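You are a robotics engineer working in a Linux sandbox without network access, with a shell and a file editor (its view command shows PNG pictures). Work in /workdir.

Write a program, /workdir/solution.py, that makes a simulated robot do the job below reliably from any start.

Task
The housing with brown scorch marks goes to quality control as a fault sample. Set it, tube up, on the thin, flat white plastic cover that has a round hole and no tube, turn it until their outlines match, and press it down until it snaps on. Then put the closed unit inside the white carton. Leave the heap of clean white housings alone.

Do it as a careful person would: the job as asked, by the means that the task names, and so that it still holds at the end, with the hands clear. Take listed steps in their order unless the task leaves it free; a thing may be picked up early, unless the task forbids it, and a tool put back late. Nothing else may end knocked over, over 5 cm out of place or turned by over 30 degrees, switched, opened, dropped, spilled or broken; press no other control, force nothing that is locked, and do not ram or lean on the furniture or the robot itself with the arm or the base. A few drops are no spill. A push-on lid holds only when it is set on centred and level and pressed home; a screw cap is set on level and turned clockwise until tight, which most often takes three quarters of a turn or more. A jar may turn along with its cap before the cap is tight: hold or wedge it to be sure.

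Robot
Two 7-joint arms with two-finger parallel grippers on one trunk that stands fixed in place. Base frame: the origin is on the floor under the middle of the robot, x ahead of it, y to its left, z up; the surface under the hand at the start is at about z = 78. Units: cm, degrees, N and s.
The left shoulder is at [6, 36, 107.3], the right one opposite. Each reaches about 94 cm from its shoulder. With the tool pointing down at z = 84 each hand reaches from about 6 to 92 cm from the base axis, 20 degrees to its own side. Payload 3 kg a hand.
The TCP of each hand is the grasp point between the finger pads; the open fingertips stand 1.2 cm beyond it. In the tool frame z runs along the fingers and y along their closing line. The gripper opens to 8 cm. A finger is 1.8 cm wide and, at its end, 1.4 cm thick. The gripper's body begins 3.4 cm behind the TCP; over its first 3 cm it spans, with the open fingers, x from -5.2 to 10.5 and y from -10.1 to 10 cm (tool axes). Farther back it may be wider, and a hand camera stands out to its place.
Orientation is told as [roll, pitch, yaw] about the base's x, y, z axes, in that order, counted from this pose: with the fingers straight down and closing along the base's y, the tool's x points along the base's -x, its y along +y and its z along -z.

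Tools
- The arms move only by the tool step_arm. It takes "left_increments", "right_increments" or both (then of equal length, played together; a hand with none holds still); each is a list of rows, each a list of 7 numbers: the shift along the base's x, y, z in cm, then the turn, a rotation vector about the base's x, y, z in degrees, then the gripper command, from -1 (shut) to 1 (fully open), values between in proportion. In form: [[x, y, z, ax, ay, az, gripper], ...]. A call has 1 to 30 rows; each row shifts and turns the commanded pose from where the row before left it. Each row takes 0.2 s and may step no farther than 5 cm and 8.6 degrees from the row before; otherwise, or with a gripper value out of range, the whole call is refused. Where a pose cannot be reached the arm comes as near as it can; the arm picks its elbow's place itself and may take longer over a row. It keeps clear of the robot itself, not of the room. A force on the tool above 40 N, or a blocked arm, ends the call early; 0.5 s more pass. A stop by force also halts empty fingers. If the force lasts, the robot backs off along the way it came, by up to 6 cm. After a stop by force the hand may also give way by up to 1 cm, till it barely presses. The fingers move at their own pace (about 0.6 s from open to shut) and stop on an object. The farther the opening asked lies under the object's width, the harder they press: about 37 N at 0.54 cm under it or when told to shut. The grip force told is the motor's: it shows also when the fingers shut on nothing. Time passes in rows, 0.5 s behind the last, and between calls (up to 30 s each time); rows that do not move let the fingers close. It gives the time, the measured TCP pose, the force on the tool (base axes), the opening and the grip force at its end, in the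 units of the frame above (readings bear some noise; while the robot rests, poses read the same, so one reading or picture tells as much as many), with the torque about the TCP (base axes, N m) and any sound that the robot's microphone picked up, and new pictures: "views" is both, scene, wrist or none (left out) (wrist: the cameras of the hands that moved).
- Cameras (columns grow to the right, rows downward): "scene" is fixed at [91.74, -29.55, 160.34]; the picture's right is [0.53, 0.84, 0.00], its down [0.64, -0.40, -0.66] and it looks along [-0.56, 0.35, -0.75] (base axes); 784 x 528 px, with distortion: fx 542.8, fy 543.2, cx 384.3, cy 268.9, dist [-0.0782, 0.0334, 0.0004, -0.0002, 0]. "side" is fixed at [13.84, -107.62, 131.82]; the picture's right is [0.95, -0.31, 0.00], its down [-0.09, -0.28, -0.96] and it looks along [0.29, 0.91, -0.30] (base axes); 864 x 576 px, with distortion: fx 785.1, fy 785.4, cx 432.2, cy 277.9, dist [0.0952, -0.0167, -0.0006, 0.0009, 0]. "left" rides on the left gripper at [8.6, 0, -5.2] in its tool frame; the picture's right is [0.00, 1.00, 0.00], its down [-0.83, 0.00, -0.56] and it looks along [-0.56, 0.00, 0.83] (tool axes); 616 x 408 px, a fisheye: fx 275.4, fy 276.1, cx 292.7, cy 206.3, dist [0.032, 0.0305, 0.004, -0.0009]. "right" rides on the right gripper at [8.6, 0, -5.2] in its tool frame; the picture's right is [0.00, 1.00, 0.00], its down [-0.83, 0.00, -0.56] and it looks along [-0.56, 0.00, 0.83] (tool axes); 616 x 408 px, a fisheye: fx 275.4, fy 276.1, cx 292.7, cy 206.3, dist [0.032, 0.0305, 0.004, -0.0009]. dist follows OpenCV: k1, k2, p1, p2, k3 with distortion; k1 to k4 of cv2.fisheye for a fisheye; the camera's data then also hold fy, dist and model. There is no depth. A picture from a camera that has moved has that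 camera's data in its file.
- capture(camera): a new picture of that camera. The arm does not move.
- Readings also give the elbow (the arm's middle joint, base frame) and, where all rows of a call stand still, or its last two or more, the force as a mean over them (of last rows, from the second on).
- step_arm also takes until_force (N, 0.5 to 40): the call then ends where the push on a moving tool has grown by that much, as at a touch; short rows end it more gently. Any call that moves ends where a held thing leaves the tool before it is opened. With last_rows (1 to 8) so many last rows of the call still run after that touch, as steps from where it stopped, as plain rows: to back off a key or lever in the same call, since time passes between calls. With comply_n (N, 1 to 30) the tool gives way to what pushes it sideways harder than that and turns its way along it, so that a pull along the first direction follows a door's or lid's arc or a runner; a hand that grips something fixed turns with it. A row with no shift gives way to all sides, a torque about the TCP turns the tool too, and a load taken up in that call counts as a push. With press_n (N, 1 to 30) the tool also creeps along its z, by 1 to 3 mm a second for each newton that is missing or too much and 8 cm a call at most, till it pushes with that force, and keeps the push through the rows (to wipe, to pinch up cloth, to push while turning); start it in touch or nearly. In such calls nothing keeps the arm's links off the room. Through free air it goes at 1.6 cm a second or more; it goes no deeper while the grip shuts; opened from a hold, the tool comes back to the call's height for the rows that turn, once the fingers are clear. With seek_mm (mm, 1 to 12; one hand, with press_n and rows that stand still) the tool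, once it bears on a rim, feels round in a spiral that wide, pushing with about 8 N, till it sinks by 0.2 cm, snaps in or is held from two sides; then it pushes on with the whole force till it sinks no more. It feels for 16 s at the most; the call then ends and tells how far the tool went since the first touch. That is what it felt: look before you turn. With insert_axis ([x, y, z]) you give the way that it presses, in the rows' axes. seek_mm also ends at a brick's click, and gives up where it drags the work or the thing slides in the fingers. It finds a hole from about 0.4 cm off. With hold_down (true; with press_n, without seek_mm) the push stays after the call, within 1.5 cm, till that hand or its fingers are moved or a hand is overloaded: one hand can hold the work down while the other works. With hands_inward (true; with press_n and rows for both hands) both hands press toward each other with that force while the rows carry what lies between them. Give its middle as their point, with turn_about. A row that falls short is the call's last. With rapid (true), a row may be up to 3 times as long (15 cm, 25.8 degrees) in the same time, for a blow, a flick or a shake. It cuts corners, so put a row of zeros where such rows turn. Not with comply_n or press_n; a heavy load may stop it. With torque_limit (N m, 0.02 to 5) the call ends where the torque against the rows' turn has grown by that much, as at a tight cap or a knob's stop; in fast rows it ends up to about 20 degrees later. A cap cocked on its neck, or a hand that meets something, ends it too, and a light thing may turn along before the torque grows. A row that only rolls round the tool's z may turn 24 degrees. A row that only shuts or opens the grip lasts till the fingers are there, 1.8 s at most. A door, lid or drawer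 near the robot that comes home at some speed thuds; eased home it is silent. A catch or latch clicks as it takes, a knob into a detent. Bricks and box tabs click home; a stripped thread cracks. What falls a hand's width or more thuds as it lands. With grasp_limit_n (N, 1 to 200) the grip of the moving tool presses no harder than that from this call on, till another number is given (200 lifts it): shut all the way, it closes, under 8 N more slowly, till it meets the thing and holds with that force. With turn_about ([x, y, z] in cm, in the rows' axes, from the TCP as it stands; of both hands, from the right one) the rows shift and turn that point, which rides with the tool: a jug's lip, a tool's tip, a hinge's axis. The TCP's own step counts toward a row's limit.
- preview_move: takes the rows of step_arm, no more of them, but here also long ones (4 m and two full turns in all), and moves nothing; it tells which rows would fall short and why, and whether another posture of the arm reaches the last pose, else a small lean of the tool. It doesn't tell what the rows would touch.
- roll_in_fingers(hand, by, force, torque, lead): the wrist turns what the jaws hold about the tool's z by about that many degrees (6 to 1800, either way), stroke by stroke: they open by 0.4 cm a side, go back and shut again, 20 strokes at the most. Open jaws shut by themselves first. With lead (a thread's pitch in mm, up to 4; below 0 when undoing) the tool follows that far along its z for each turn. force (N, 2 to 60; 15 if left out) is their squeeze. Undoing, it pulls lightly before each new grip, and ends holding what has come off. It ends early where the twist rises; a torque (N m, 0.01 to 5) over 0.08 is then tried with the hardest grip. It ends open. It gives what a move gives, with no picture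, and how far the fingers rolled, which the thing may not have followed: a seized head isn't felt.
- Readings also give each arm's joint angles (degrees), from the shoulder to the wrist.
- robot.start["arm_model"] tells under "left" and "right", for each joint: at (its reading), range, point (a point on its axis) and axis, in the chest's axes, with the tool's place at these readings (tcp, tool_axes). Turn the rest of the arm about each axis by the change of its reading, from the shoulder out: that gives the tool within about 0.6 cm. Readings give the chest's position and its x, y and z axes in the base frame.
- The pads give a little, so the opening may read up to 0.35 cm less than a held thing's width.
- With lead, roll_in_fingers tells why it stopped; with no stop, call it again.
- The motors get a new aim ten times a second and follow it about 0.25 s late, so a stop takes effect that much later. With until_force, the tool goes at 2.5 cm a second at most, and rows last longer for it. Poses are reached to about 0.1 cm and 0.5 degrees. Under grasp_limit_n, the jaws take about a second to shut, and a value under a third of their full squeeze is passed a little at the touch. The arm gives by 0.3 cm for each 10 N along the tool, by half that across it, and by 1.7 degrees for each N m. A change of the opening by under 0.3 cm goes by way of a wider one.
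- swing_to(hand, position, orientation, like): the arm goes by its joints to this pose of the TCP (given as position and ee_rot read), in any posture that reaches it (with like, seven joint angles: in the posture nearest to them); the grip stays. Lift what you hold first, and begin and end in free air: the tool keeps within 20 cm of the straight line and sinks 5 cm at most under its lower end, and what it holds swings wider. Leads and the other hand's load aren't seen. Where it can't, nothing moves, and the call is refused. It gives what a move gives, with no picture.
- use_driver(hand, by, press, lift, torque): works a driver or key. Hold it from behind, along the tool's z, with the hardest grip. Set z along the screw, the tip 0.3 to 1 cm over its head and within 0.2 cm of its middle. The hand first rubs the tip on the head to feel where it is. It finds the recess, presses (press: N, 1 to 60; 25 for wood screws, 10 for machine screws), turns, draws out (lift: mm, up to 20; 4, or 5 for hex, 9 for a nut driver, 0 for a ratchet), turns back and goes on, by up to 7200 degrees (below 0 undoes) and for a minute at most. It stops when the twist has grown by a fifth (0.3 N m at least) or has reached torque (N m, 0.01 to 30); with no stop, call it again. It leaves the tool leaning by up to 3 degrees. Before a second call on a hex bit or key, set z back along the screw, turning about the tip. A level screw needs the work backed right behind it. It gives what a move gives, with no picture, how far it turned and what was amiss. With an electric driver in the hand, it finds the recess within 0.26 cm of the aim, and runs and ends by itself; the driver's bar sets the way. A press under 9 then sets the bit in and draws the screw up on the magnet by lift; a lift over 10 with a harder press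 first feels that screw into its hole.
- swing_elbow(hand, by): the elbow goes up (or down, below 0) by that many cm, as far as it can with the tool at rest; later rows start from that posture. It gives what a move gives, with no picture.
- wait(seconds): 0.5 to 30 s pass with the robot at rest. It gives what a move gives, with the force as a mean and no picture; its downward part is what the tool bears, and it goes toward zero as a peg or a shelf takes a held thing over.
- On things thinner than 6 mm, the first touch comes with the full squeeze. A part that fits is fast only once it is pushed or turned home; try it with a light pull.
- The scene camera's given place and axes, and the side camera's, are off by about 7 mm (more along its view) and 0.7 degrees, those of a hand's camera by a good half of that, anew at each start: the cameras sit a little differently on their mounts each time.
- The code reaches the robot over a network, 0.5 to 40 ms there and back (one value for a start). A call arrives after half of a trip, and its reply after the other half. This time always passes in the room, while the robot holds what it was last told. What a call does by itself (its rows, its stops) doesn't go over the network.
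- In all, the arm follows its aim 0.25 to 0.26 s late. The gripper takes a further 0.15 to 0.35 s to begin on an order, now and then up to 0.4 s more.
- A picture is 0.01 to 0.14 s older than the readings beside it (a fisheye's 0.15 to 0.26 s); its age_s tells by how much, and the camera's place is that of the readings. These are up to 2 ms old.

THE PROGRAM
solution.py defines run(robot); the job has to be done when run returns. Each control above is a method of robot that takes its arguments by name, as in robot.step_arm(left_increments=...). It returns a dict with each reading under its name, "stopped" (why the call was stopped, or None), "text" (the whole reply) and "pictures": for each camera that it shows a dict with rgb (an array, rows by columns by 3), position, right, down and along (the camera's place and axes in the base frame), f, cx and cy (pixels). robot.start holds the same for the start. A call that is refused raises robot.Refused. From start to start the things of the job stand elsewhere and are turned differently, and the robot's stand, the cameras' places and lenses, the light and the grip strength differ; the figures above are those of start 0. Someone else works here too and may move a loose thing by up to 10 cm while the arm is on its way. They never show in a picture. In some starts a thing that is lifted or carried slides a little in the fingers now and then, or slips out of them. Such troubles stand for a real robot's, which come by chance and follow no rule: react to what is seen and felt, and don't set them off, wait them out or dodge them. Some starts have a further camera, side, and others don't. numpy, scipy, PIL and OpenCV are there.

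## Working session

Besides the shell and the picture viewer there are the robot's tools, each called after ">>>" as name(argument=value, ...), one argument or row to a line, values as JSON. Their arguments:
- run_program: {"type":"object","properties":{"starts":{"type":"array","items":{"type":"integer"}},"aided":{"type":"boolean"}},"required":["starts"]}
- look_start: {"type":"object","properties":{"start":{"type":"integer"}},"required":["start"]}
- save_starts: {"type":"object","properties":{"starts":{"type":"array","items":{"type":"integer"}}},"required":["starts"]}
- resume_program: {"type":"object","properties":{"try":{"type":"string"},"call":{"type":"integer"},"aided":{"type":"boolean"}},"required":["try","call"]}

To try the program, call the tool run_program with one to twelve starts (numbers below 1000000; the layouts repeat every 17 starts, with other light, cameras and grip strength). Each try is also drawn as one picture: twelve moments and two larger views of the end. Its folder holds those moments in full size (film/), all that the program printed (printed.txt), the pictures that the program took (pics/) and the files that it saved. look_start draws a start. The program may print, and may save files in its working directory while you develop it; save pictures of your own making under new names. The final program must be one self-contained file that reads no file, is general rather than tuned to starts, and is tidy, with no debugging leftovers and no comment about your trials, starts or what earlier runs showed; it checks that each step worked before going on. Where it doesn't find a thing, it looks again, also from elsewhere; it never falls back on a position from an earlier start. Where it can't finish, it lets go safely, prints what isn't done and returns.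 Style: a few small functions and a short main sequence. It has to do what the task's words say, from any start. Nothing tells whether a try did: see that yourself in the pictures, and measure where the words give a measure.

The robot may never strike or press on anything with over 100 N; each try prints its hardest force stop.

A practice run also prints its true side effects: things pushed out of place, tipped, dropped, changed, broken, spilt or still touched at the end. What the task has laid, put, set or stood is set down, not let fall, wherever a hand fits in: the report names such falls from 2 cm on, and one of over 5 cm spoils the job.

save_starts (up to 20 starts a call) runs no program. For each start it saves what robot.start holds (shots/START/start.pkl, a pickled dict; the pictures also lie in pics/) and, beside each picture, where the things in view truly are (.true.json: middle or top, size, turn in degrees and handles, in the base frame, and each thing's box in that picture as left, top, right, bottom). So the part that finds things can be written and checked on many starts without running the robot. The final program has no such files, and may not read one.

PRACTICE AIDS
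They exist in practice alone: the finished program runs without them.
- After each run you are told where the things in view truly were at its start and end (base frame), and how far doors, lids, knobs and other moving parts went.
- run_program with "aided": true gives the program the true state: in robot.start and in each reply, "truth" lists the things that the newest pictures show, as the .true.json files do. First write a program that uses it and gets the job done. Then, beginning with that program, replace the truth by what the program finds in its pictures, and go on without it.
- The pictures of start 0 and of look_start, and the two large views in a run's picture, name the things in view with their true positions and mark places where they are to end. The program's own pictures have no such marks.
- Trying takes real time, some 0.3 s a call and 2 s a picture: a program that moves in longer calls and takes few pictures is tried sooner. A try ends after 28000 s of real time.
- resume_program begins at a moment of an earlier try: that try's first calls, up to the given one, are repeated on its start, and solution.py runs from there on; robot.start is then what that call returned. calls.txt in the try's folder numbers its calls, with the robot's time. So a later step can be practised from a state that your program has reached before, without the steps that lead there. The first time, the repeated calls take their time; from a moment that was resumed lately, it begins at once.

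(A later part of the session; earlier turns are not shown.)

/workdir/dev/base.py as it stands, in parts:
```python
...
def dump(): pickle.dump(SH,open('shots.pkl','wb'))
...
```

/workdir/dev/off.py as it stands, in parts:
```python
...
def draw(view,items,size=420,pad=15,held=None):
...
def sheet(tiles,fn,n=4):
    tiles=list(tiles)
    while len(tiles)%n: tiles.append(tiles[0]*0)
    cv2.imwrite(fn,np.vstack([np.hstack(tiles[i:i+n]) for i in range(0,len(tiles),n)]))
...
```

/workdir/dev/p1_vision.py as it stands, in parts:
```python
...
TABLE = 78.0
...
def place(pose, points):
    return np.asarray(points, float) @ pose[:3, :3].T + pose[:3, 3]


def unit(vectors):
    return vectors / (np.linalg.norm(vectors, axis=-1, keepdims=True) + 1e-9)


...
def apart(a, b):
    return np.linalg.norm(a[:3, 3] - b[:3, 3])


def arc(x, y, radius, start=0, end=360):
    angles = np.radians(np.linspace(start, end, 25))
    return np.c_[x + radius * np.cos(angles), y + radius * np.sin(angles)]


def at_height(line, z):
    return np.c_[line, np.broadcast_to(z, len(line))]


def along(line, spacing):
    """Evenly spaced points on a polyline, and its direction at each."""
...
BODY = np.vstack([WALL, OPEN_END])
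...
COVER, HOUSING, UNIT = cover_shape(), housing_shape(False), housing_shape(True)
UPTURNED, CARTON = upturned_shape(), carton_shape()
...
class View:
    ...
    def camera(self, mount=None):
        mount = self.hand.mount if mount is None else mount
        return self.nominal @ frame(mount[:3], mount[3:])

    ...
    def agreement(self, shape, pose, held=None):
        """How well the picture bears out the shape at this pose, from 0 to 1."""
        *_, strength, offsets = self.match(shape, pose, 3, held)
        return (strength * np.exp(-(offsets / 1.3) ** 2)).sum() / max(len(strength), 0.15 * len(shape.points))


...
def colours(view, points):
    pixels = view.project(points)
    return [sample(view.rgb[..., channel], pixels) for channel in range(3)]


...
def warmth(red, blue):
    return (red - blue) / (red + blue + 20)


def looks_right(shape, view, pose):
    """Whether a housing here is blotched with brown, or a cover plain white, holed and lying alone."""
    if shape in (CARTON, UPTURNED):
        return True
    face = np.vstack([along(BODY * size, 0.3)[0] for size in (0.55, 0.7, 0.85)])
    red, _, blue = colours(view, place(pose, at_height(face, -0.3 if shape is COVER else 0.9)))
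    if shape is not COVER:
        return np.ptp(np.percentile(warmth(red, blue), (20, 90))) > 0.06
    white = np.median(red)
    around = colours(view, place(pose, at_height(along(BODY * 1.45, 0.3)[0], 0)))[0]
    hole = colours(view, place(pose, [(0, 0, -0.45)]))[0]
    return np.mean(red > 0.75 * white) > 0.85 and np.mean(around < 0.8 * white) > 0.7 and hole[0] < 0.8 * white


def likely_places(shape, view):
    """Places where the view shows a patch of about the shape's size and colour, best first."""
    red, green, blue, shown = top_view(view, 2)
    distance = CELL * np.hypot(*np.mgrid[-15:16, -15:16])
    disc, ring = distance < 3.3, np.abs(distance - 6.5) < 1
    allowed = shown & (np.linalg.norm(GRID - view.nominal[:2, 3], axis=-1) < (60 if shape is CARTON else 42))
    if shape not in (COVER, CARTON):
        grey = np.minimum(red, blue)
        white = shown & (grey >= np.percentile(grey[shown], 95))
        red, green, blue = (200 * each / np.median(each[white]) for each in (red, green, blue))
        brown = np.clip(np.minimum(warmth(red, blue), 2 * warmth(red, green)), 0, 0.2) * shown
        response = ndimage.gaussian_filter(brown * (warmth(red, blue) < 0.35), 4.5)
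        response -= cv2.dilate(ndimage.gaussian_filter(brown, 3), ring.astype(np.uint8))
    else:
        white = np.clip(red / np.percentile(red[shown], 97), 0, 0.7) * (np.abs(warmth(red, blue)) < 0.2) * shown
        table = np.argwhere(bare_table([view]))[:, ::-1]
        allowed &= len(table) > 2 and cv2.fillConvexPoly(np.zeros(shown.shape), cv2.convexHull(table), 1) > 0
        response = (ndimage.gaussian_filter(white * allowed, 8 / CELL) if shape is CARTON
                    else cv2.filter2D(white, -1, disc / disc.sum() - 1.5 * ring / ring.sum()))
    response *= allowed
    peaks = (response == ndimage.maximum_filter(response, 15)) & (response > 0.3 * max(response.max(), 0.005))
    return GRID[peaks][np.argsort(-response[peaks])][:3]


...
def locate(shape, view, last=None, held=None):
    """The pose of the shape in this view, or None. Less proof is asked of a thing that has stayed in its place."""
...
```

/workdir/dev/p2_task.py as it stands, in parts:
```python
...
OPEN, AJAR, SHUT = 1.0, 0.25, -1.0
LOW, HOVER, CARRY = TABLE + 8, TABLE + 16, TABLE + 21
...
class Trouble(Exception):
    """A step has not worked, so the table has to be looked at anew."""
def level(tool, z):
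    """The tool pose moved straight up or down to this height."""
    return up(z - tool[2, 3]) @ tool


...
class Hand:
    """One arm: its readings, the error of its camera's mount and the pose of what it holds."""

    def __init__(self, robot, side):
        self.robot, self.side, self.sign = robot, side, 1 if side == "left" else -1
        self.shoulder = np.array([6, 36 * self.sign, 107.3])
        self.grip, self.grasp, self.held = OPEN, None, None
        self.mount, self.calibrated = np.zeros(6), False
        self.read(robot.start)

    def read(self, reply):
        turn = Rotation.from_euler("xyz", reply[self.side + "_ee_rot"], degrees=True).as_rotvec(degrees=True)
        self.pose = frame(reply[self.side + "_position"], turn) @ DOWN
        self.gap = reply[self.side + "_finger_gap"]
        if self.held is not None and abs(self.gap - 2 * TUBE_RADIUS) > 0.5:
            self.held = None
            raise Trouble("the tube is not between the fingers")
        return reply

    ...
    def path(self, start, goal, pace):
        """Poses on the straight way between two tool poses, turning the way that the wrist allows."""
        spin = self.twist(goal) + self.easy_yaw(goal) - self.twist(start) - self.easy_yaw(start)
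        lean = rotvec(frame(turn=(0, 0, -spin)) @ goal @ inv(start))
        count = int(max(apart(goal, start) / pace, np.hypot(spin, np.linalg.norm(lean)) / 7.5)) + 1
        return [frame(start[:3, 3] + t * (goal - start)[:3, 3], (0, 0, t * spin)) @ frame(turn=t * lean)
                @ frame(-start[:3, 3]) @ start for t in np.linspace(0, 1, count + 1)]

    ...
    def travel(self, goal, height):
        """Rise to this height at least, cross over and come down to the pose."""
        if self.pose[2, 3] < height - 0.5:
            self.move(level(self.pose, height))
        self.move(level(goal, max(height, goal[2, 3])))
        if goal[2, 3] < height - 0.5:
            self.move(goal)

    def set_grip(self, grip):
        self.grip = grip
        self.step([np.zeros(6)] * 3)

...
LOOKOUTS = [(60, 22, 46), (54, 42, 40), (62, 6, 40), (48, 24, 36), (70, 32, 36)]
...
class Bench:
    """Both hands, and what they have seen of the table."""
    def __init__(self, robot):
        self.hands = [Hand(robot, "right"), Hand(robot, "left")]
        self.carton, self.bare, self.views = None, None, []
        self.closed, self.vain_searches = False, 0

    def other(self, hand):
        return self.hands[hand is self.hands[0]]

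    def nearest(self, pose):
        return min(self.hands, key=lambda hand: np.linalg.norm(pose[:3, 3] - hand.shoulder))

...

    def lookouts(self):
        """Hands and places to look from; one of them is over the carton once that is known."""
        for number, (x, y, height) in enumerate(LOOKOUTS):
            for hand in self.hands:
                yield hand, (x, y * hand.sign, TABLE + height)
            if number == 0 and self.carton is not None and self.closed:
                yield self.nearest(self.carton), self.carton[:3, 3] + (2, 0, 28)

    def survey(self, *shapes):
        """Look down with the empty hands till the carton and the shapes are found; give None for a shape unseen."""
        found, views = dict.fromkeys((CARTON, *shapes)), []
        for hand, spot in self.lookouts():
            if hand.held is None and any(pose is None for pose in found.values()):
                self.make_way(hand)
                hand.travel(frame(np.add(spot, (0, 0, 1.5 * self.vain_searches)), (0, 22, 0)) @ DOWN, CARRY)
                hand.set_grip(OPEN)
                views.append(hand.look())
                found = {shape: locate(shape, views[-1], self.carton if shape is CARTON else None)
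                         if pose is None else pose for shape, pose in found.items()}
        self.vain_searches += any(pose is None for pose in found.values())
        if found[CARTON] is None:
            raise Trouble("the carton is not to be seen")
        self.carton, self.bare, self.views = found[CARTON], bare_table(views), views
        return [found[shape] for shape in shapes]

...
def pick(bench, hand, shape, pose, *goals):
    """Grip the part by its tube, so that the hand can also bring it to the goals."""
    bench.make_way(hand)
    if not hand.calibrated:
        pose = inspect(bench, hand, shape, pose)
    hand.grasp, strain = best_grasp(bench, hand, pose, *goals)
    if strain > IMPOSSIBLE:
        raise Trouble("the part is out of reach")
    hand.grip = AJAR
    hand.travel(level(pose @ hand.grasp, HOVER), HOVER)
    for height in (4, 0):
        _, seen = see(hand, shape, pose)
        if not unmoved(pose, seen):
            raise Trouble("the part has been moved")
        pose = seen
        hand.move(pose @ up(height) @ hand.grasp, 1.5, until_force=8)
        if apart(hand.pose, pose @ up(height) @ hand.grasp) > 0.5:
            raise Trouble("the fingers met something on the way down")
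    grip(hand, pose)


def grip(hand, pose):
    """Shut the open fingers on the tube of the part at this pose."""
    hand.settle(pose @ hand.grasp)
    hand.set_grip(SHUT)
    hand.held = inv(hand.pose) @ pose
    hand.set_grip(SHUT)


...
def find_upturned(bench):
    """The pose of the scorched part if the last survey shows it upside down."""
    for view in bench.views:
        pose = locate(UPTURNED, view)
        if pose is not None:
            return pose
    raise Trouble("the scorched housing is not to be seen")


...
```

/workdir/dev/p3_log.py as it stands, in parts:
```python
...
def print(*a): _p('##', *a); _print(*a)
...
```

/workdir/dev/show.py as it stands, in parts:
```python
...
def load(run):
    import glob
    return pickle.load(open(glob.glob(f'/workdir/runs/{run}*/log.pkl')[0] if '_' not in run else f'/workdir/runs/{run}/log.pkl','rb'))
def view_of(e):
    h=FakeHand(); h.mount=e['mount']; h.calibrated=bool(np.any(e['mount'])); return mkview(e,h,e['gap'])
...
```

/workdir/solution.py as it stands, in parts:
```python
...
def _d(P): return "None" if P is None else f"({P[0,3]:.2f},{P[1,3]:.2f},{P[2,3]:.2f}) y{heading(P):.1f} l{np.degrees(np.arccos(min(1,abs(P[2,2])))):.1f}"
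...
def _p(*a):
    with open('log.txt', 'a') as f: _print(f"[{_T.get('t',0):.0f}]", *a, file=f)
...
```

```bash
cd /workdir; cat dev/t16.py; echo ------; cat dev/x2.py; echo ------; cat dev/p3_log.py; echo -----; cat dev/build.sh dev/sum.sh; echo ----; cat dev/show.py; ls runs | head -80; ls dev
```

```text
import sys,re,glob,os; sys.path.insert(0,'/workdir/dev')
from show import *
from multiprocessing import Pool
def job(a):
    r,c,ids=a; L=load(r); out=[]
    for i in ids:
        v=view_of(L[i]); p=locate(UPTURNED,v)
        out.append('-' if p is None else f'{v.agreement(UPTURNED,p):.2f}/{np.hypot(*(p[:2,3]-c)):.0f}cm/l{np.degrees(np.arccos(p[2,2])):.0f}/d{np.degrees(np.arctan2(p[1,2],p[0,2])):.0f}')
    return r+' '+' '.join(out)
if __name__=='__main__':
    for l in Pool(2).map(job,(('016_start33',(51,4.4),range(13,24)),('015_start7',(53.2,27.6),range(28,39)),('015_start2',(58,15.8),range(35,46)),('017_start16',(72,-44),range(21,32)))): print(l)
    sh=[]
    for d in sorted(glob.glob('runs/01[01456]*')):
        for e in load(os.path.basename(d)):
            for n,p,l in e['fits']:
                if n in('carton','cover') and e['held'] is not None and p is not None: sh.append((n,view_of(e).shows(place(p,SH[n].points)).mean()))
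    print({n:np.percentile([x for m,x in sh if m==n],(0,10,50)).round(2) for n in('carton','cover')})
------


# ================================================================ development: let parts fall, to practise the recovery
_X = {}
_carry0, _run0 = carry, run
def _fall(hand, why):
    _p('FALL', why, _d(hand.pose @ hand.held)); hand.robot.step_arm(**{hand.side + '_increments': [[0,0,0,0,0,0,0.0]] * 3})
    hand.read(hand.robot.wait(seconds=1))
def carry(bench, hand, goal):
    rng = _X['rng']; caller = __import__('sys')._getframe(1).f_code.co_name
    if caller == 'close_unit' and _X.pop('housing', None):
        h = rng.choice([0, 0, -2.3, -4.7]); off = rng.normal(size=2); off *= (rng.choice([0, 2, 4, 6]) if h == 0 else 0) / np.linalg.norm(off)
        _carry0(bench, hand, frame((*off, 0)) @ goal)
        if h: hand.move(goal @ inv(hand.grasp) @ up(h) @ hand.grasp, 1)
        _fall(hand, f'housing h{5.5 + h:.1f} off {np.round(off,1)}')
    if caller == 'pack_unit' and _X.pop('unit', None):
        off = unit((hand.pose - goal)[:2, 3]) * rng.choice([0, 4, 8, 11, 13])
        _carry0(bench, hand, frame((*off, 0)) @ goal)
        _fall(hand, f'unit off {np.round(off,1)} in carton frame {_d(inv(bench.carton) @ hand.pose @ hand.held)}')
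    _carry0(bench, hand, goal)
def run(robot):
    _X.update(rng=np.random.default_rng(int(abs(robot.start['right_position'][0] * 1000 + robot.start['left_position'][1] * 77)) + SEED), housing=True, unit=True)
    _run0(robot)
SEED = 0
------


# ================================================================ development logging
import pickle as _pk, time as _time
_LOG, _T = [], {}
_NAMES = {id(COVER): "cover", id(HOUSING): "housing", id(UNIT): "unit", id(CARTON): "carton", id(UPTURNED): "upturned"}
def _d(P): return "None" if P is None else f"({P[0,3]:.2f},{P[1,3]:.2f},{P[2,3]:.2f}) y{heading(P):.1f} l{np.degrees(np.arccos(min(1,abs(P[2,2])))):.1f}"
_print = print
def _p(*a):
    with open('log.txt', 'a') as f: _print(f"[{_T.get('t',0):.0f}]", *a, file=f)
def print(*a): _p('##', *a); _print(*a)
_read = Hand.read
def _read2(self, reply):
    _T['t'] = reply['time_s']
    extra = [l for l in reply['text'].split('\n') if l.startswith('heard')] if reply is not self.robot.start else []
    if reply['stopped'] or extra: _p('  ', self.side, extra, str(reply['stopped']).replace('the force on the tool changed by as much as was asked','TOUCH').split('; the commanded')[0][:160], reply[self.side+'_position'], reply[self.side+'_wrist_force'], reply[self.side+'_finger_gap'])
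    return _read(self, reply)
Hand.read = _read2
_vinit = View.__init__
def _vinit2(self, picture, hand):
    _vinit(self, picture, hand); self.n = len(_LOG)
    _LOG.append(dict(pic=picture, pose=(hand.pose[:3,3].copy(), hand.pose[:3,:3].copy()), gap=hand.gap, side=hand.side, mount=hand.mount.copy(), held=hand.held, fits=[], t=_T.get('t')))
View.__init__ = _vinit2
_locate = locate
def locate(shape, view, last=None, held=None):
    P = _locate(shape, view, last, held)
    _LOG[view.n]['fits'].append((_NAMES[id(shape)], P, last))
    _p(f'v{view.n}', view.hand.side[0], _NAMES[id(shape)], _d(P), '' if P is None else f'{view.agreement(shape,P,held):.2f}')
    return P
_mh = measure_hold
def measure_hold(hand, shape, view):
    old = hand.held
    try: _mh(hand, shape, view)
    finally:
        D = inv(old) @ hand.held
        _LOG[view.n]['fits'].append((_NAMES[id(shape)], view.tool @ hand.held, None)); _LOG[view.n]['held'] = hand.held
        _p(f'v{view.n} hold', np.round(D[:3,3],2), np.round(rotvec(D),1), f'{view.agreement(shape, view.tool @ hand.held):.2f}')
def _wrap(name, show=lambda a, r: ''):
    f = globals()[name]
    def g(*a, **k):
        r = f(*a, **k); _p(name, show(a, r)); return r
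    globals()[name] = g
_wrap('inspect', lambda a, r: f'{np.round(a[1].mount,2)} {_d(r)}')
_wrap('best_grasp', lambda a, r: f'{a[1].side} strain {r[1]:.2f} lean {np.degrees(np.arccos(-r[0][2,2])):.0f} twist {[round(a[1].twist(p@r[0])) for p in a[2:]]} reach {[round(a[1].spare_reach(p@r[0])) for p in a[2:]]}')
_wrap('place_in_carton', lambda a, r: f'{a[1].side} strain {r[1]:.2f} {_d(inv(a[0].carton)@r[0])} wall {wall_distance(a[0].carton, place(r[0]@inv(a[1].held), HAND_POINTS)).min():.1f}')
_wrap('pick', lambda a, r: f'gap {a[1].gap}')
_wrap('set_down', lambda a, r: _d(a[1]))
_wrap('line_up', lambda a, r: (lambda D: f'{np.round(D[:3,3],2)} {np.round(rotvec(D),1)}')(inv(r) @ a[0].pose @ a[0].held))
_travel = Hand.travel
def _travel2(self, goal, height):
    if self.held is not None: _p('  carry', height - TABLE, self.side, np.round(goal[:3,3]), 'turn', round(self.twist(goal) - self.twist(self.pose)))
    return _travel(self, goal, height)
Hand.travel = _travel2
_run = run
def run(robot):
    t0 = _time.process_time()
    try: _run(robot)
    finally:
        _pk.dump(_LOG, open('log.pkl', 'wb')); _p('cpu', round(_time.process_time() - t0))
-----
#!/bin/bash
cd /workdir
if [ "$1" = final ]; then cat dev/p1_vision.py dev/p2_task.py > solution.py; else cat dev/p1_vision.py dev/p2_task.py dev/p3_log.py > solution.py; fi
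python -c "import solution" && wc -l solution.py; rm -rf __pycache__
#!/bin/bash
# one line per try: slides, setbacks, lowest agreements
for d in $(ls -d /workdir/runs/$1_start* | sort -V); do python - $d <<'P'
import sys,re
d=sys.argv[1]; L=open(d+'/log.txt').read().split('\n'); out=[]; low={}
for l in L:
    m=re.search(r'v(\d+) hold \[\s*(\S+)\s+(\S+)\s+(\S+?)\s*\] \[(.*)\] (\S+)',l)
    if m:
        low['hold']=min(low.get('hold',1),float(m[6]))
        if max(abs(float(m[i])) for i in (2,3,4))>.2: out.append(f'slide@v{m[1]} {m[2]},{m[3]},{m[4]} [{" ".join(m[5].split())}]')
    m=re.search(r'v(\d+) (\w) (\w+) (.*) (0\.\d\d)$',l)
    if m: low[m[3]]=min(low.get(m[3],1),float(m[5]))
    m=re.search(r'v(\d+) (\w) (\w+) None',l)
    if m and not (m[3]=='cover' and 'snap' in prev): out.append(f'no-{m[3]}@v{m[1]}')
    if '##' in l and 'Done' not in l: out.append(l.replace('## ',''))
    if 'FALL' in l: out.append(l)
    if 'thud' in l: out.append('THUD')
    if 'line_up' in l: out.append('press')
    if 'snap' in l: out.append('snap')
    if 'pick gap' in l: out.append('pick')
    if 'set_down' in l: out.append('down')
    if 'pick gap' in l or 'line_up' in l or 'snap' in l or re.search(r' v\d',l): prev=l
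print(d.split('_')[-1],' '.join(out)[:900],'|',' '.join(f'{k[:3]}{v:.2f}' for k,v in low.items()))
P
done
----
"""show.py RUN v1 v2 ... : draw logged views with their fits;  prefix f = full picture"""
import sys; sys.path.insert(0,'/workdir/dev')
from off import *
SH={'cover':COVER,'housing':HOUSING,'unit':UNIT,'carton':CARTON,'upturned':UPTURNED}
def load(run):
    import glob
    return pickle.load(open(glob.glob(f'/workdir/runs/{run}*/log.pkl')[0] if '_' not in run else f'/workdir/runs/{run}/log.pkl','rb'))
def view_of(e):
    h=FakeHand(); h.mount=e['mount']; h.calibrated=bool(np.any(e['mount'])); return mkview(e,h,e['gap'])
if __name__=='__main__':
    L=load(sys.argv[1]); t=[]
    for a in sys.argv[2:]:
        e=L[int(a.lstrip('f'))]; v=view_of(e)
        if a[0]=='f': im=np.zeros((420,616,3),np.uint8); im[:408]=e['pic']['rgb'][:,:,::-1]
        else:
            items=[(SH[n],p if p is not None else l) for n,p,l in e['fits'] if p is not None or l is not None]
            im=np.zeros((420,616,3),np.uint8); im[:,:420]=draw(v,items,held=e['held'])
        cv2.putText(im,a,(5,20),0,.7,(0,255,255),2); t.append(im)
    sheet(t,'/tmp/a.png',2)
002_start0
003_start0
004_start0
005_start0
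006_start0
007_start0
007_start1
007_start2
007_start3
007_start4
007_start5
007_start6
007_start7
007_start8
008_start0
009_start1
009_start2
009_start3
009_start4
010_start4
010_start5
010_start6
010_start7
010_start8
010_start9
011_start10
011_start11
011_start12
011_start13
011_start14
011_start15
011_start16
011_start17
011_start18
011_start19
011_start20
011_start21
012_start20
012_start21
013_start1
013_start20
013_start3
013_start7
014_start11
014_start14
014_start16
015_start0
015_start11
015_start2
015_start3
015_start4
015_start7
016_start22
016_start23
016_start24
016_start25
016_start26
016_start27
016_start28
016_start29
016_start30
016_start31
016_start32
016_start33
017_start11
017_start12
017_start13
017_start16
ba.pkl
ba.py
base.py
build.sh
cam.py
e1.py
e2.py
e3.py
e4.py
e5.py
fitmodel.py
off.py
p1_old.txt
p1_vision.py
p2_old.txt
p2_task.py
p3_log.py
rect.py
show.py
sum.sh
t1.py
t10.py
t11.py
t12.py
t13.py
t14.py
t15.py
t16.py
t2.py
t3.py
t4.py
t5.py
t6.py
t7.py
t8.py
t9.py
x1.py
x2.py
x3.py
```

```bash
cd /workdir; cat > dev/t17.py <<'E'
import sys,re,glob,os; sys.path.insert(0,'/workdir/dev')
from show import *
from multiprocessing import Pool
import pickle
def job(a):
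    r,c,ids=a; L=load(r); out=[]
    for i in ids:
        v=view_of(L[i]); p=locate(UPTURNED,v)
        out.append((r,i,c,p))
    return out
if __name__=='__main__':
    R=sum(Pool(2).map(job,(('016_start33',(51,4.4),range(13,24)),('015_start7',(53.2,27.6),range(28,39)),('015_start2',(58,15.8),range(35,46)),('017_start16',(72,-44),range(21,32)))),[])
    pickle.dump(R,open('/tmp/upt.pkl','wb'))
    t=[]
    for r,i,c,p in R:
        if p is None: continue
        e=load(r)[i]; v=view_of(e)
        im=draw(v,[(UPTURNED,p)]); im=cv2.resize(im,(280,280))
        cv2.putText(im,f'{r[4:]} v{i} {v.agreement(UPTURNED,p):.2f} {np.hypot(*(p[:2,3]-c)):.0f}cm',(3,16),0,.5,(0,255,255),1); t.append(im)
    sheet(t,'/tmp/a.png',5)
E
time python dev/t17.py; cat dev/off.py
```

```text
import sys,pickle,time,types,importlib; sys.path.insert(0,'/workdir/dev')
import numpy as np, cv2
from p1_vision import *
class FakeHand:
    def __init__(s): s.mount=np.zeros(6); s.pose=None; s.gap=8; s.calibrated=False
def mkview(shot,hand,gap=8):
    p,R=shot['pose']; M=np.eye(4); M[:3,:3]=R; M[:3,3]=p; hand.pose=M; hand.gap=gap
    return View(shot['pic'],hand)
def draw(view,items,size=420,pad=15,held=None):
    ms=[view.match(sh,po,3,held if sh is COVER or sh is CARTON else None) for sh,po in items]
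    px=np.vstack([m[1]-m[4][:,None]*m[2] for m in ms]); 
    if len(px)==0: return np.zeros((size,size,3),np.uint8)
    lo,hi=px.min(0)-pad,px.max(0)+pad; k=size/(hi-lo).max(); c=(lo+hi)/2
    M=np.array([[k,0,size/2-k*c[0]],[0,k,size/2-k*c[1]]])
    im=cv2.warpAffine((255*(view.lens['rgb'][:,:,::-1]/255.)**.75).astype(np.uint8),M,(size,size),flags=cv2.INTER_CUBIC)
    for m in ms:
        for p,s,o in zip(m[1]-m[4][:,None]*m[2],m[3],m[4]):
            q=M@[*p,1]; good=s*np.exp(-(o/1.3)**2)>.4
            cv2.circle(im,(int(round(q[0])),int(round(q[1]))),1,(0,255,0) if good else (0,0,255),-1)
    return im
def sheet(tiles,fn,n=4):
    tiles=list(tiles)
    while len(tiles)%n: tiles.append(tiles[0]*0)
    cv2.imwrite(fn,np.vstack([np.hstack(tiles[i:i+n]) for i in range(0,len(tiles),n)]))
def desc(P): return f"{np.round(P[:3,3],2)} yaw {heading(P):.1f} lean {np.degrees(np.arccos(min(1,P[2,2]))):.1f}"
real	2m20.472s
user	4m28.499s
sys	0m3.087s
```

View /tmp/a.png

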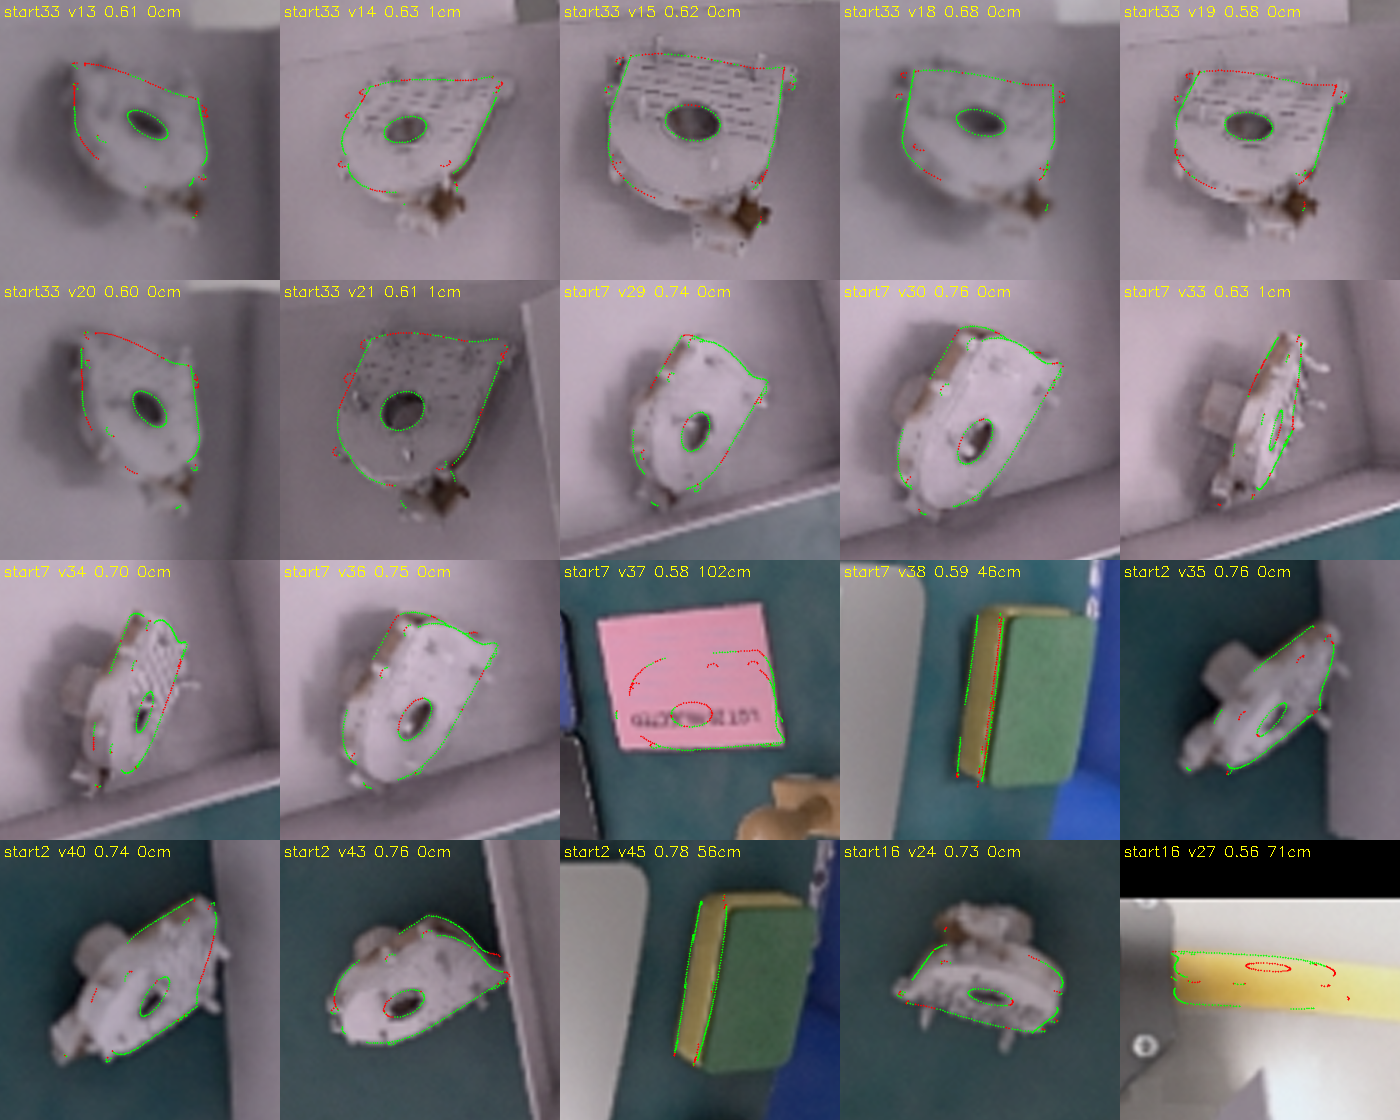

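```bash
cd /workdir; cat > dev/t18.py <<'E'
import sys; sys.path.insert(0,'/workdir/dev')
from show import *
R=pickle.load(open('/tmp/upt.pkl','rb'))
for r,i,c,p in R:
    if p is None: continue
    v=view_of(load(r)[i])
    face = np.vstack([along(BODY * size, 0.3)[0] for size in (0.55, 0.7, 0.85)])
    red,g,b=colours(v,place(p,at_height(face,0.5))); w=np.median(red)
    hole=colours(v,place(p,[(0,0,.5)]))[0][0]
    ring=colours(v,place(p,at_height(arc(0,0,.4),.5)))[0]
    view_dir=unit(v.camera()[:3,3]-p[:3,3])@p[:3,2]
    print(r,i,f'{np.hypot(*(p[:2,3]-c)):.0f}cm plain {np.mean(red>.75*w):.2f} hole {hole/w:.2f} {ring.min()/w:.2f} rg {np.median(warmth(red,g)):.2f} rb {np.median(warmth(red,b)):.2f} cos {view_dir:.2f} z {p[2,3]-78:.1f}')
E
python dev/t18.py
```

```text
016_start33 13 0cm plain 0.99 hole 0.25 0.28 rg 0.04 rb -0.01 cos 0.45 z 3.1
016_start33 14 1cm plain 1.00 hole 0.44 0.40 rg 0.05 rb 0.01 cos 0.57 z 2.9
016_start33 15 0cm plain 0.98 hole 0.46 0.29 rg 0.05 rb 0.01 cos 0.65 z 4.2
016_start33 18 0cm plain 1.00 hole 0.31 0.24 rg 0.04 rb -0.00 cos 0.50 z 3.8
016_start33 19 0cm plain 1.00 hole 0.50 0.39 rg 0.05 rb 0.01 cos 0.59 z 3.5
016_start33 20 0cm plain 1.00 hole 0.22 0.21 rg 0.04 rb -0.00 cos 0.56 z 3.1
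016_start33 21 1cm plain 0.98 hole 0.50 0.31 rg 0.05 rb 0.02 cos 0.80 z 2.9
015_start7 29 0cm plain 0.99 hole 0.46 0.32 rg 0.06 rb 0.00 cos 0.63 z 3.3
015_start7 30 0cm plain 0.99 hole 0.35 0.27 rg 0.06 rb 0.00 cos 0.54 z 3.7
015_start7 33 1cm plain 0.99 hole 0.89 0.82 rg 0.06 rb 0.01 cos 0.17 z 3.2
015_start7 34 0cm plain 0.99 hole 0.42 0.29 rg 0.06 rb 0.00 cos 0.29 z 3.4
015_start7 36 0cm plain 0.99 hole 0.37 0.26 rg 0.06 rb 0.00 cos 0.55 z 3.8
015_start7 37 102cm plain 0.99 hole 0.75 0.67 rg 0.22 rb 0.13 cos 0.59 z 3.6
015_start7 38 46cm plain 1.00 hole 1.02 1.00 rg 0.01 rb 0.23 cos 0.02 z 3.3
015_start2 35 0cm plain 0.94 hole 0.74 0.57 rg 0.04 rb -0.01 cos 0.30 z 3.3
015_start2 40 0cm plain 0.95 hole 0.30 0.22 rg 0.04 rb -0.01 cos 0.36 z 3.4
015_start2 43 0cm plain 0.94 hole 0.26 0.18 rg 0.05 rb 0.01 cos 0.54 z 3.5
015_start2 45 56cm plain 0.77 hole 0.91 0.81 rg 0.04 rb 0.25 cos -0.04 z 3.2
017_start16 24 0cm plain 0.86 hole 0.40 0.40 rg 0.04 rb 0.02 cos 0.32 z 3.4
017_start16 27 71cm plain 0.98 hole 1.04 1.03 rg 0.06 rb 0.33 cos 0.19 z 3.4
```

```bash
cd /workdir; python - <<'E'
p='dev/p1_vision.py'; s=open(p).read()
a=s.index('def looks_right'); b=s.index('def likely_places')
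s=s[:a]+'''def looks_right(shape, view, pose):
    """Whether a housing here is blotched with brown, or a flat side plain and holed and a cover lying alone."""
    if shape is CARTON:
        return True
    height = {COVER: -0.4, UPTURNED: 0.5}.get(shape, 0.9)
    face = np.vstack([along(BODY * size, 0.3)[0] for size in (0.55, 0.7, 0.85)])
    red, _, blue = colours(view, place(pose, at_height(face, height)))
    if shape in (HOUSING, UNIT):
        return np.ptp(np.percentile(warmth(red, blue), (20, 90))) > 0.06
    white = np.median(red)
    hole = colours(view, place(pose, [(0, 0, height)]))[0][0] / white
    around = colours(view, place(pose, at_height(along(BODY * 1.45, 0.3)[0], 0)))[0] / white
    marked = hole < 0.6 if shape is UPTURNED else hole < 0.8 and np.mean(around < 0.8) > 0.7
    return marked and np.mean(red > 0.75 * white) > 0.85


'''+s[b:]
open(p,'w').write(s)
p='dev/p2_task.py'; s=open(p).read()
s=s.replace('''        self.grip, self.grasp, self.held = OPEN, None, None
''','''        self.grip, self.grasp, self.held, self.slipped_at = OPEN, None, None, None
''')
s=s.replace('''            self.held = None
            raise Trouble("the tube is not between the fingers")''','''            self.held, self.slipped_at = None, self.pose
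            raise Trouble("the tube is not between the fingers")''')
s=s.replace('''    """The pose of the scorched part if the last survey shows it upside down."""
    for view in bench.views:
        pose = locate(UPTURNED, view)
        if pose is not None:
            return pose
''','''    """The pose of the scorched part if the last survey shows it upside down near where it has slipped."""
    slips = [hand.slipped_at for hand in bench.hands if hand.slipped_at is not None]
    for view in bench.views if slips else ():
        pose = locate(UPTURNED, view)
        if pose is not None and min(apart(pose, slip) for slip in slips) < 40:
            return pose
''')
open(p,'w').write(s)
E
cat runs/017_start16/log.txt | cut -c1-170 | tail -70; tail -5 runs/017_start16/calls.txt | cut -c1-200
```

```text
[207] v16 l unit (63.24,-30.08,79.66) y66.1 l13.1 0.77
[212] v17 l unit (62.41,-29.96,79.59) y66.1 l12.6 0.72
[217] v18 l unit (61.87,-30.53,79.58) y66.3 l12.6 0.74
[217] inspect [ 0.27  0.55  0.39 -0.39  0.18 -0.01] (62.71,-30.79,79.67) y66.3 l12.6
[217] best_grasp left strain 0.96 lean 32 twist [23] reach [0]
[217] best_grasp left strain 0.96 lean 32 twist [23] reach [0]
[223] v19 l unit (62.69,-30.88,79.71) y66.7 l12.7 0.85
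[229] v20 l unit (62.69,-30.91,79.69) y67.1 l12.6 0.72
[237] pick gap 2.42
[237] FALL stale carton [-5.9 -5.8]
[237] place_in_carton left strain 0.54 (0.00,-2.00,1.87) y84.0 l12.8 wall 1.9
[237]   carry HIGH left [ 62. -31.  99.] turn 42
[239]    left ['heard: thud'] None [62.03, -31.2, 99.25] [-0.4, 0.7, 1.4] 0.01
[239] ## Setback: the tube is not between the fingers.
[240]    left [] stopped in row 1 (left hand): the held thing left the tool [62.07, -31.02, 99.26] [-1.4, 0.4, 0.5] 0.01
[240] ## Setback: the left hand did not get through (stopped in row 1 (left hand): the held thing left the tool; the commanded pose is now the measured one).
[252] v21 r carton (55.95,2.61,78.03) y5.6 l0.1 0.68
[252] v21 r unit None 
[277] v22 l unit None 
[300] v23 r unit None 
[318] v24 r unit None 
[342] v25 l unit None 
[366] v26 r unit None 
[375] v27 l unit None 
[396] v28 r unit None 
[415] v29 l unit None 
[439] v30 r unit None 
[466] v31 l unit None 
[466] ## Setback: the unit is not to be seen.
[493] v32 r carton (55.93,2.66,78.04) y5.6 l0.1 0.66
[493] v32 r unit None 
[521] v33 l unit None 
[526] v34 l unit None 
[551] v35 r unit None 
[575] v36 l unit None 
[601] v37 r unit None 
[610] v38 l unit None 
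[632] v39 r unit None 
[638] v40 l unit None 
[645] v41 r unit None 
[667] v42 l unit None 
[667] ## Setback: the unit is not to be seen.
[692] v43 r carton (55.94,2.63,78.03) y5.7 l0.1 0.67
[692] v43 r unit None 
[716] v44 l unit None 
[735] v45 l unit None 
[760] v46 r unit None 
[784] v47 l unit None 
[811] v48 r unit None 
[821] v49 l unit None 
[829] v50 r unit None 
[836] v51 l unit None 
[844] v52 r unit None 
[868] v53 l unit None 
[868] ## Setback: the unit is not to be seen.
[894] v54 r carton (55.92,2.63,78.02) y5.7 l0.1 0.65
[894] v54 r unit None 
[920] v55 l unit None 
[935] v56 l unit None 
[942] v57 r unit None 
[965] v58 l unit None 
[985] v59 r unit None 
[996] v60 l unit None 
[1004] v61 r unit None 
[1011] v62 l unit None 
[1019] v63 r unit None 
[1041] v64 l unit None 
[1041] ## Setback: the unit is not to be seen.
[1041] ## Not done: the unit is closed, but not set down in the carton.
[1041] cpu 554
330 1036.5 s step_arm
331 1039.2 s step_arm
332 1040.3 s step_arm
333 1041.4 s wait
334 1041.4 s capture
```

```bash
cd /workdir; python - <<'E'
p='dev/p2_task.py'; s=open(p).read()
old=s[s.index('    def lookouts(self):'):s.index('    def survey(self')]
new='''    def lookouts(self):
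        """Hands and places to look from; after a slip also over its place and over the carton."""
        usual = [(hand, (x, y * hand.sign, TABLE + height)) for x, y, height in LOOKOUTS for hand in self.hands]
        places = [] if self.slip() is None else [self.slip(), self.carton]
        return usual[:2] + [(self.nearest(pose), (*pose[:2, 3], TABLE + 28)) for pose in places] + usual[2:]

'''
s=s.replace(old,new)
s=s.replace('''    def lookouts(self):''','''    def slip(self):
        """The place where a part has last been lost from a hand, if any."""
        return next((hand.slipped_at for hand in self.hands if hand.slipped_at is not None), None)

    def lookouts(self):''')
s=s.replace('''    slips = [hand.slipped_at for hand in bench.hands if hand.slipped_at is not None]
    for view in bench.views if slips else ():
        pose = locate(UPTURNED, view)
        if pose is not None and min(apart(pose, slip) for slip in slips) < 40:
''','''    for view in () if bench.slip() is None else bench.views:
        pose = locate(UPTURNED, view)
        if pose is not None and apart(pose, bench.slip()) < 40:
''')
s=s.replace('''    hand.grip = AJAR
    hand.travel(level(pose @ hand.grasp, HOVER), HOVER)
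''','''    hand.grip = AJAR
    hand.travel(level(pose @ hand.grasp, HOVER), HOVER)
''')
s=s.replace('''            raise Trouble("the fingers met something on the way down")
    grip(hand, pose)
''','''            raise Trouble("the fingers met something on the way down")
    bench.other(hand).slipped_at = None
    grip(hand, pose)
''')
open(p,'w').write(s)
E
grep -n "23[5-9]\.[0-9] s\|24[0-3]\.[0-9] s" runs/017_start16/calls.txt; grep -n "thud\|Setback" runs/015_start2/log.txt runs/015_start7/log.txt | head -12
```

```text
115:115 236.1 s step_arm
116:116 237.2 s step_arm
117:117 239.2 s step_arm
118:118 239.9 s step_arm
runs/015_start2/log.txt:15:[65] ## Setback: the tube is not between the fingers.
runs/015_start2/log.txt:39:[244] ## Setback: the housing lay on the cover.
runs/015_start2/log.txt:76:[412] ## Setback: the tube is not between the fingers.
runs/015_start2/log.txt:89:[725] ## Setback: the carton or the scorched housing is not to be seen.
runs/015_start2/log.txt:102:[962] ## Setback: the carton or the scorched housing is not to be seen.
runs/015_start2/log.txt:115:[1239] ## Setback: the carton or the scorched housing is not to be seen.
runs/015_start7/log.txt:15:[60] ## Setback: the tube is not between the fingers.
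runs/015_start7/log.txt:39:[245] ## Setback: the housing lay on the cover.
runs/015_start7/log.txt:62:[337] ## Setback: the tube is not between the fingers.
runs/015_start7/log.txt:75:[565] ## Setback: the carton or the scorched housing is not to be seen.
runs/015_start7/log.txt:88:[837] ## Setback: the carton or the scorched housing is not to be seen.
runs/015_start7/log.txt:101:[1043] ## Setback: the carton or the scorched housing is not to be seen.
```

```bash
cd /workdir; python - <<'E'
p='dev/p2_task.py'; s=open(p).read()
def rep(a,b):
    global s
    assert s.count(a)==1,(a,s.count(a)); s=s.replace(a,b)
rep('''    def slip(self):
        """The place where a part has last been lost from a hand, if any."""
        return next((hand.slipped_at for hand in self.hands if hand.slipped_at is not None), None)

''','')
rep('places = [] if self.slip() is None else [self.slip(), self.carton]','places = [self.slips[-1], self.carton] if self.slips else []')
rep('''    for view in () if bench.slip() is None else bench.views:
        pose = locate(UPTURNED, view)
        if pose is not None and apart(pose, bench.slip()) < 40:
''','''    for view in bench.views if bench.slips else ():
        pose = locate(UPTURNED, view)
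        if pose is not None and apart(pose, bench.slips[-1]) < 40:
''')
rep('''    bench.other(hand).slipped_at = None
''','')
rep('self.grip, self.grasp, self.held, self.slipped_at = OPEN, None, None, None','self.grip, self.grasp, self.held, self.slips = OPEN, None, None, slips')
rep('''            self.held, self.slipped_at = None, self.pose
''','''            self.held = None
            self.slips.append(self.pose)
''')
rep('def __init__(self, robot, side):','def __init__(self, robot, side, slips):')
rep('''        self.hands = [Hand(robot, "right"), Hand(robot, "left")]
        self.carton, self.bare, self.views = None, None, []
''','''        self.carton, self.bare, self.views, self.slips = None, None, [], []
        self.hands = [Hand(robot, side, self.slips) for side in ("right", "left")]
''')
open(p,'w').write(s)
E
cat > dev/x4.py <<'E'


# ================================================================ development: resume after a slip of the closed unit
_binit = Bench.__init__
def _binit2(self, robot):
    _binit(self, robot); self.closed = CLOSED
    self.slips.append(min(self.hands, key=lambda h: h.gap).pose)
    for h in self.hands: h.set_grip(AJAR)
Bench.__init__ = _binit2
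_tip = tip_over
def tip_over(bench, pose):
    _p('tip_over', _d(pose)); _tip(bench, pose); _p('tipped')
CLOSED = True
E
dev/build.sh; cat dev/x4.py >> solution.py; grep -n " 41[0-4]\.[0-9] s" runs/015_start2/calls.txt
```

```text
1041 solution.py
214:214 410.8 s step_arm
215:215 412.3 s wait
216:216 414.8 s step_arm
```

>>> resume_program(
  try="017_start16",
  call=118,
)

```text
start 16: the program crashed; ended at 252 s after 2 calls; force stops 0; side effects: none; picture: runs/018_start16/film.png
truly, at the start (base frame, cm): plastic cover middle [65.2, -28.8, 78.9], turned 70.0 degrees; white carton middle [56.0, 2.6, 82.6], turned 5.0 degrees; carton top flap middle [54.7, 14.5, 89.7], turned to -6.0 degrees (shut 90.0, open -6.0); carton end flap middle [41.7, 0.5, 79.1], turned to 11.0 degrees (shut 90.0, open 12.0); carton side flap middle [43.4, -9.4, 82.1], turned to 14.0 degrees (shut 90.0, open 14.0)
truly, at the end (base frame, cm): plastic cover middle [65.2, -28.8, 78.9], turned 70.0 degrees; white carton middle [56.0, 2.6, 82.6], turned 5.0 degrees; carton top flap middle [54.7, 14.5, 89.7], turned to -6.0 degrees (shut 90.0, open -6.0)
truly, parts that move: carton top flap turns from 90 (shut) to -6 (open) degrees: -6 at the start, -6 to -6 on the way, -6 at the end; carton end flap turns from 90 (shut) to 12 (open) degrees: 11 at the start, 11 to 11 on the way, 11 at the end; carton side flap turns from 90 (shut) to 14 (open) degrees: 14 at the start, 14 to 14 on the way, 14 at the end; press ram slides from -1 (shut) to 47 (open) mm: -0 at the start, -0 to -0 on the way, -0 at the end
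Traceback (most recent call last):
  File "solution.py", line 1039, in run
    try: _run(robot)
         ~~~~^^^^^^^
  File "solution.py", line 977, in run
    done = any(attempt(robot, bench, let_go, close_unit, pack_unit) for _ in range(16) if bench.vain_searches < 6)
  File "solution.py", line 977, in <genexpr>
    done = any(attempt(robot, bench, let_go, close_unit, pack_unit) for _ in range(16) if bench.vain_searches < 6)
               ~~~~~~~^^^^^^^^^^^^^^^^^^^^^^^^^^^^^^^^^^^^^^^^^^^^^
  File "solution.py", line 968, in attempt
    step(bench)
    ~~~~^^^^^^^
  File "solution.py", line 933, in pack_unit
    hand = fetch_unit(bench)
  File "solution.py", line 912, in fetch_unit
    holder, taker = bench.holder(), bench.nearest(bench.carton)
                                    ~~~~~~~~~~~~~^^^^^^^^^^^^^^
  File "solution.py", line 600, in nearest
    return min(self.hands, key=lambda hand: np.linalg.norm(pose[:3, 3] - hand.shoulder))
  File "solution.py", line 600, in <lambda>
    return min(self.hands, key=lambda hand: np.linalg.norm(pose[:3, 3] - hand.shoulder))
                                                           ~~~~^^^^^^^
TypeError: 'NoneType' object is not subscriptable
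```

```bash
cd /workdir; cat > dev/x4.py <<'E'


# ================================================================ development: resume after a slip of the closed unit
_binit = Bench.__init__
def _binit2(self, robot):
    _binit(self, robot); self.closed = CLOSED
    slip = min(self.hands, key=lambda h: h.gap).pose
    for h in self.hands: h.set_grip(AJAR)
    self.survey(); self.slips.append(slip)
Bench.__init__ = _binit2
_tip = tip_over
def tip_over(bench, pose):
    _p('tip_over', _d(pose)); _tip(bench, pose); _p('tipped')
CLOSED = True
E
dev/build.sh; cat dev/x4.py >> solution.py
```

```text
1041 solution.py
```

>>> resume_program(
  try="017_start16",
  call=118,
)

```text
start 16: the program ran to its end; ended at 456 s after 86 calls; force stops 0; side effects: none; picture: runs/019_start16/film.png
truly, at the start (base frame, cm): plastic cover middle [65.2, -28.8, 78.9], turned 70.0 degrees; white carton middle [56.0, 2.6, 82.6], turned 5.0 degrees; carton top flap middle [54.7, 14.5, 89.7], turned to -6.0 degrees (shut 90.0, open -6.0); carton end flap middle [41.7, 0.5, 79.1], turned to 11.0 degrees (shut 90.0, open 12.0); carton side flap middle [43.4, -9.4, 82.1], turned to 14.0 degrees (shut 90.0, open 14.0)
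truly, at the end (base frame, cm): plastic cover middle [65.2, -28.8, 78.9], turned 70.0 degrees; white carton middle [56.0, 2.6, 82.6], turned 5.0 degrees; carton top flap middle [54.7, 14.5, 89.7], turned to -6.0 degrees (shut 90.0, open -6.0); scorched housing middle [53.3, 2.5, 79.9], turned 136.0 degrees; carton side flap middle [43.4, -9.4, 82.1], turned to 14.0 degrees (shut 90.0, open 14.0); carton end flap middle [41.7, 0.5, 79.1], turned to 10.9 degrees (shut 90.0, open 12.0); steel pin middle [78.4, 2.8, 78.6], turned 7.0 degrees; steel pin middle [78.3, 5.6, 78.6], turned -131.0 degrees; steel pin middle [78.6, 4.7, 78.6], turned 87.0 degrees; steel pin middle [78.8, 3.0, 78.6], turned 2.0 degrees; steel pin middle [78.7, 6.1, 78.6], turned -159.0 degrees; steel pin middle [78.4, 7.6, 78.6], turned 57.0 degrees; steel pin middle [79.3, 2.4, 78.6], turned 179.0 degrees; steel pin middle [79.8, 2.8, 78.6], turned 10.0 degrees; steel pin middle [79.9, 5.4, 78.8], turned 151.0 degrees; steel pin middle [80.1, 3.2, 78.6], turned -160.0 degrees
truly, parts that move: carton top flap turns from 90 (shut) to -6 (open) degrees: -6 at the start, -6 to -6 on the way, -6 at the end; carton end flap turns from 90 (shut) to 12 (open) degrees: 11 at the start, 10.9 to 11 on the way, 10.9 at the end; carton side flap turns from 90 (shut) to 14 (open) degrees: 14 at the start, 14 to 14 on the way, 14 at the end
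Setback: the tube is not between the fingers.
Done: the closed unit lies in the carton.
```

```bash
cd /workdir; cut -c1-150 runs/019_start16/log.txt
```

```text
[257] v0 r carton (56.20,2.33,78.07) y5.5 l0.1 0.67
[262] v1 r carton (56.23,2.33,78.05) y5.5 l0.1 0.68
[262] v1 r unit (58.29,-22.57,79.16) y116.8 l12.8 0.55
[262] best_grasp left strain 0.22 lean 20 twist [53] reach [4]
[276] v2 l unit (58.71,-21.66,77.97) y116.1 l0.7 0.79
[308] v3 l unit (57.92,-21.53,77.96) y116.3 l0.7 0.80
[313] v4 l unit (57.33,-22.11,77.96) y116.2 l0.7 0.82
[313] inspect [ 0.3   0.51  0.37 -0.48  0.06  0.02] (58.18,-22.36,78.00) y116.3 l0.2
[313] best_grasp left strain 0.34 lean 10 twist [54] reach [4]
[313] best_grasp left strain 0.34 lean 10 twist [54] reach [4]
[319] v5 l unit (58.20,-22.37,78.01) y116.3 l0.2 0.85
[326] v6 l unit (58.16,-22.40,78.01) y116.5 l0.4 0.84
[340] pick gap 2.47
[340] place_in_carton left strain 0.22 (-2.50,-2.00,1.87) y84.0 l12.8 wall 2.9
[340]   carry 8.0 left [ 58. -22.  86.] turn 0
[342]   carry 21.0 left [ 58. -22.  99.] turn -28
[346]   carry 21.0 left [53. -0. 99.] turn -11
[349] v7 l carton (56.06,2.77,77.92) y5.1 l0.1 0.60
[349] place_in_carton left strain 0.22 (-2.50,-2.00,1.87) y84.0 l12.8 wall 2.9
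[359] ## Setback: the tube is not between the fingers.
[376] v8 r carton (56.23,2.36,78.05) y5.5 l0.2 0.70
[376] v8 r unit (54.23,0.26,78.68) y100.3 l1.5 0.53
[376] best_grasp left strain 0.32 lean 0 twist [-33] reach [19]
[406] v9 l unit (54.08,0.76,78.20) y100.3 l0.2 0.69
[406] inspect [ 0.3   0.51  0.37 -0.48  0.06  0.02] (54.08,0.76,78.20) y100.3 l0.2
[406] best_grasp left strain 0.24 lean 0 twist [-33] reach [19]
[406] best_grasp left strain 0.24 lean 0 twist [-33] reach [19]
[406] best_grasp left strain 0.24 lean 0 twist [-33] reach [19]
[412] v10 l unit (54.05,0.75,78.15) y100.3 l0.1 0.69
[420] v11 l unit (54.08,0.75,78.21) y100.3 l0.3 0.68
[430] pick gap 2.44
[430] place_in_carton left strain 0.26 (-2.50,-0.00,1.87) y126.0 l12.8 wall 2.6
[430]   carry 8.0 left [54.  1. 86.] turn 0
[432]   carry 8.0 left [54.  1. 99.] turn 31
[435] v12 l carton (56.03,2.65,77.95) y5.5 l0.2 0.57
[435] place_in_carton left strain 0.26 (-2.50,-0.00,1.87) y126.0 l12.8 wall 2.6
[448]    left [] stopped in row 19 (left hand): TOUCH [53.57, 1.71, 81.92] [0.2, 0.0, 0.1] 2.42
[451] set_down (53.54,2.40,79.82) y131.5 l13.0
[456] ## Done: the closed unit lies in the carton.
[456] cpu 88
```

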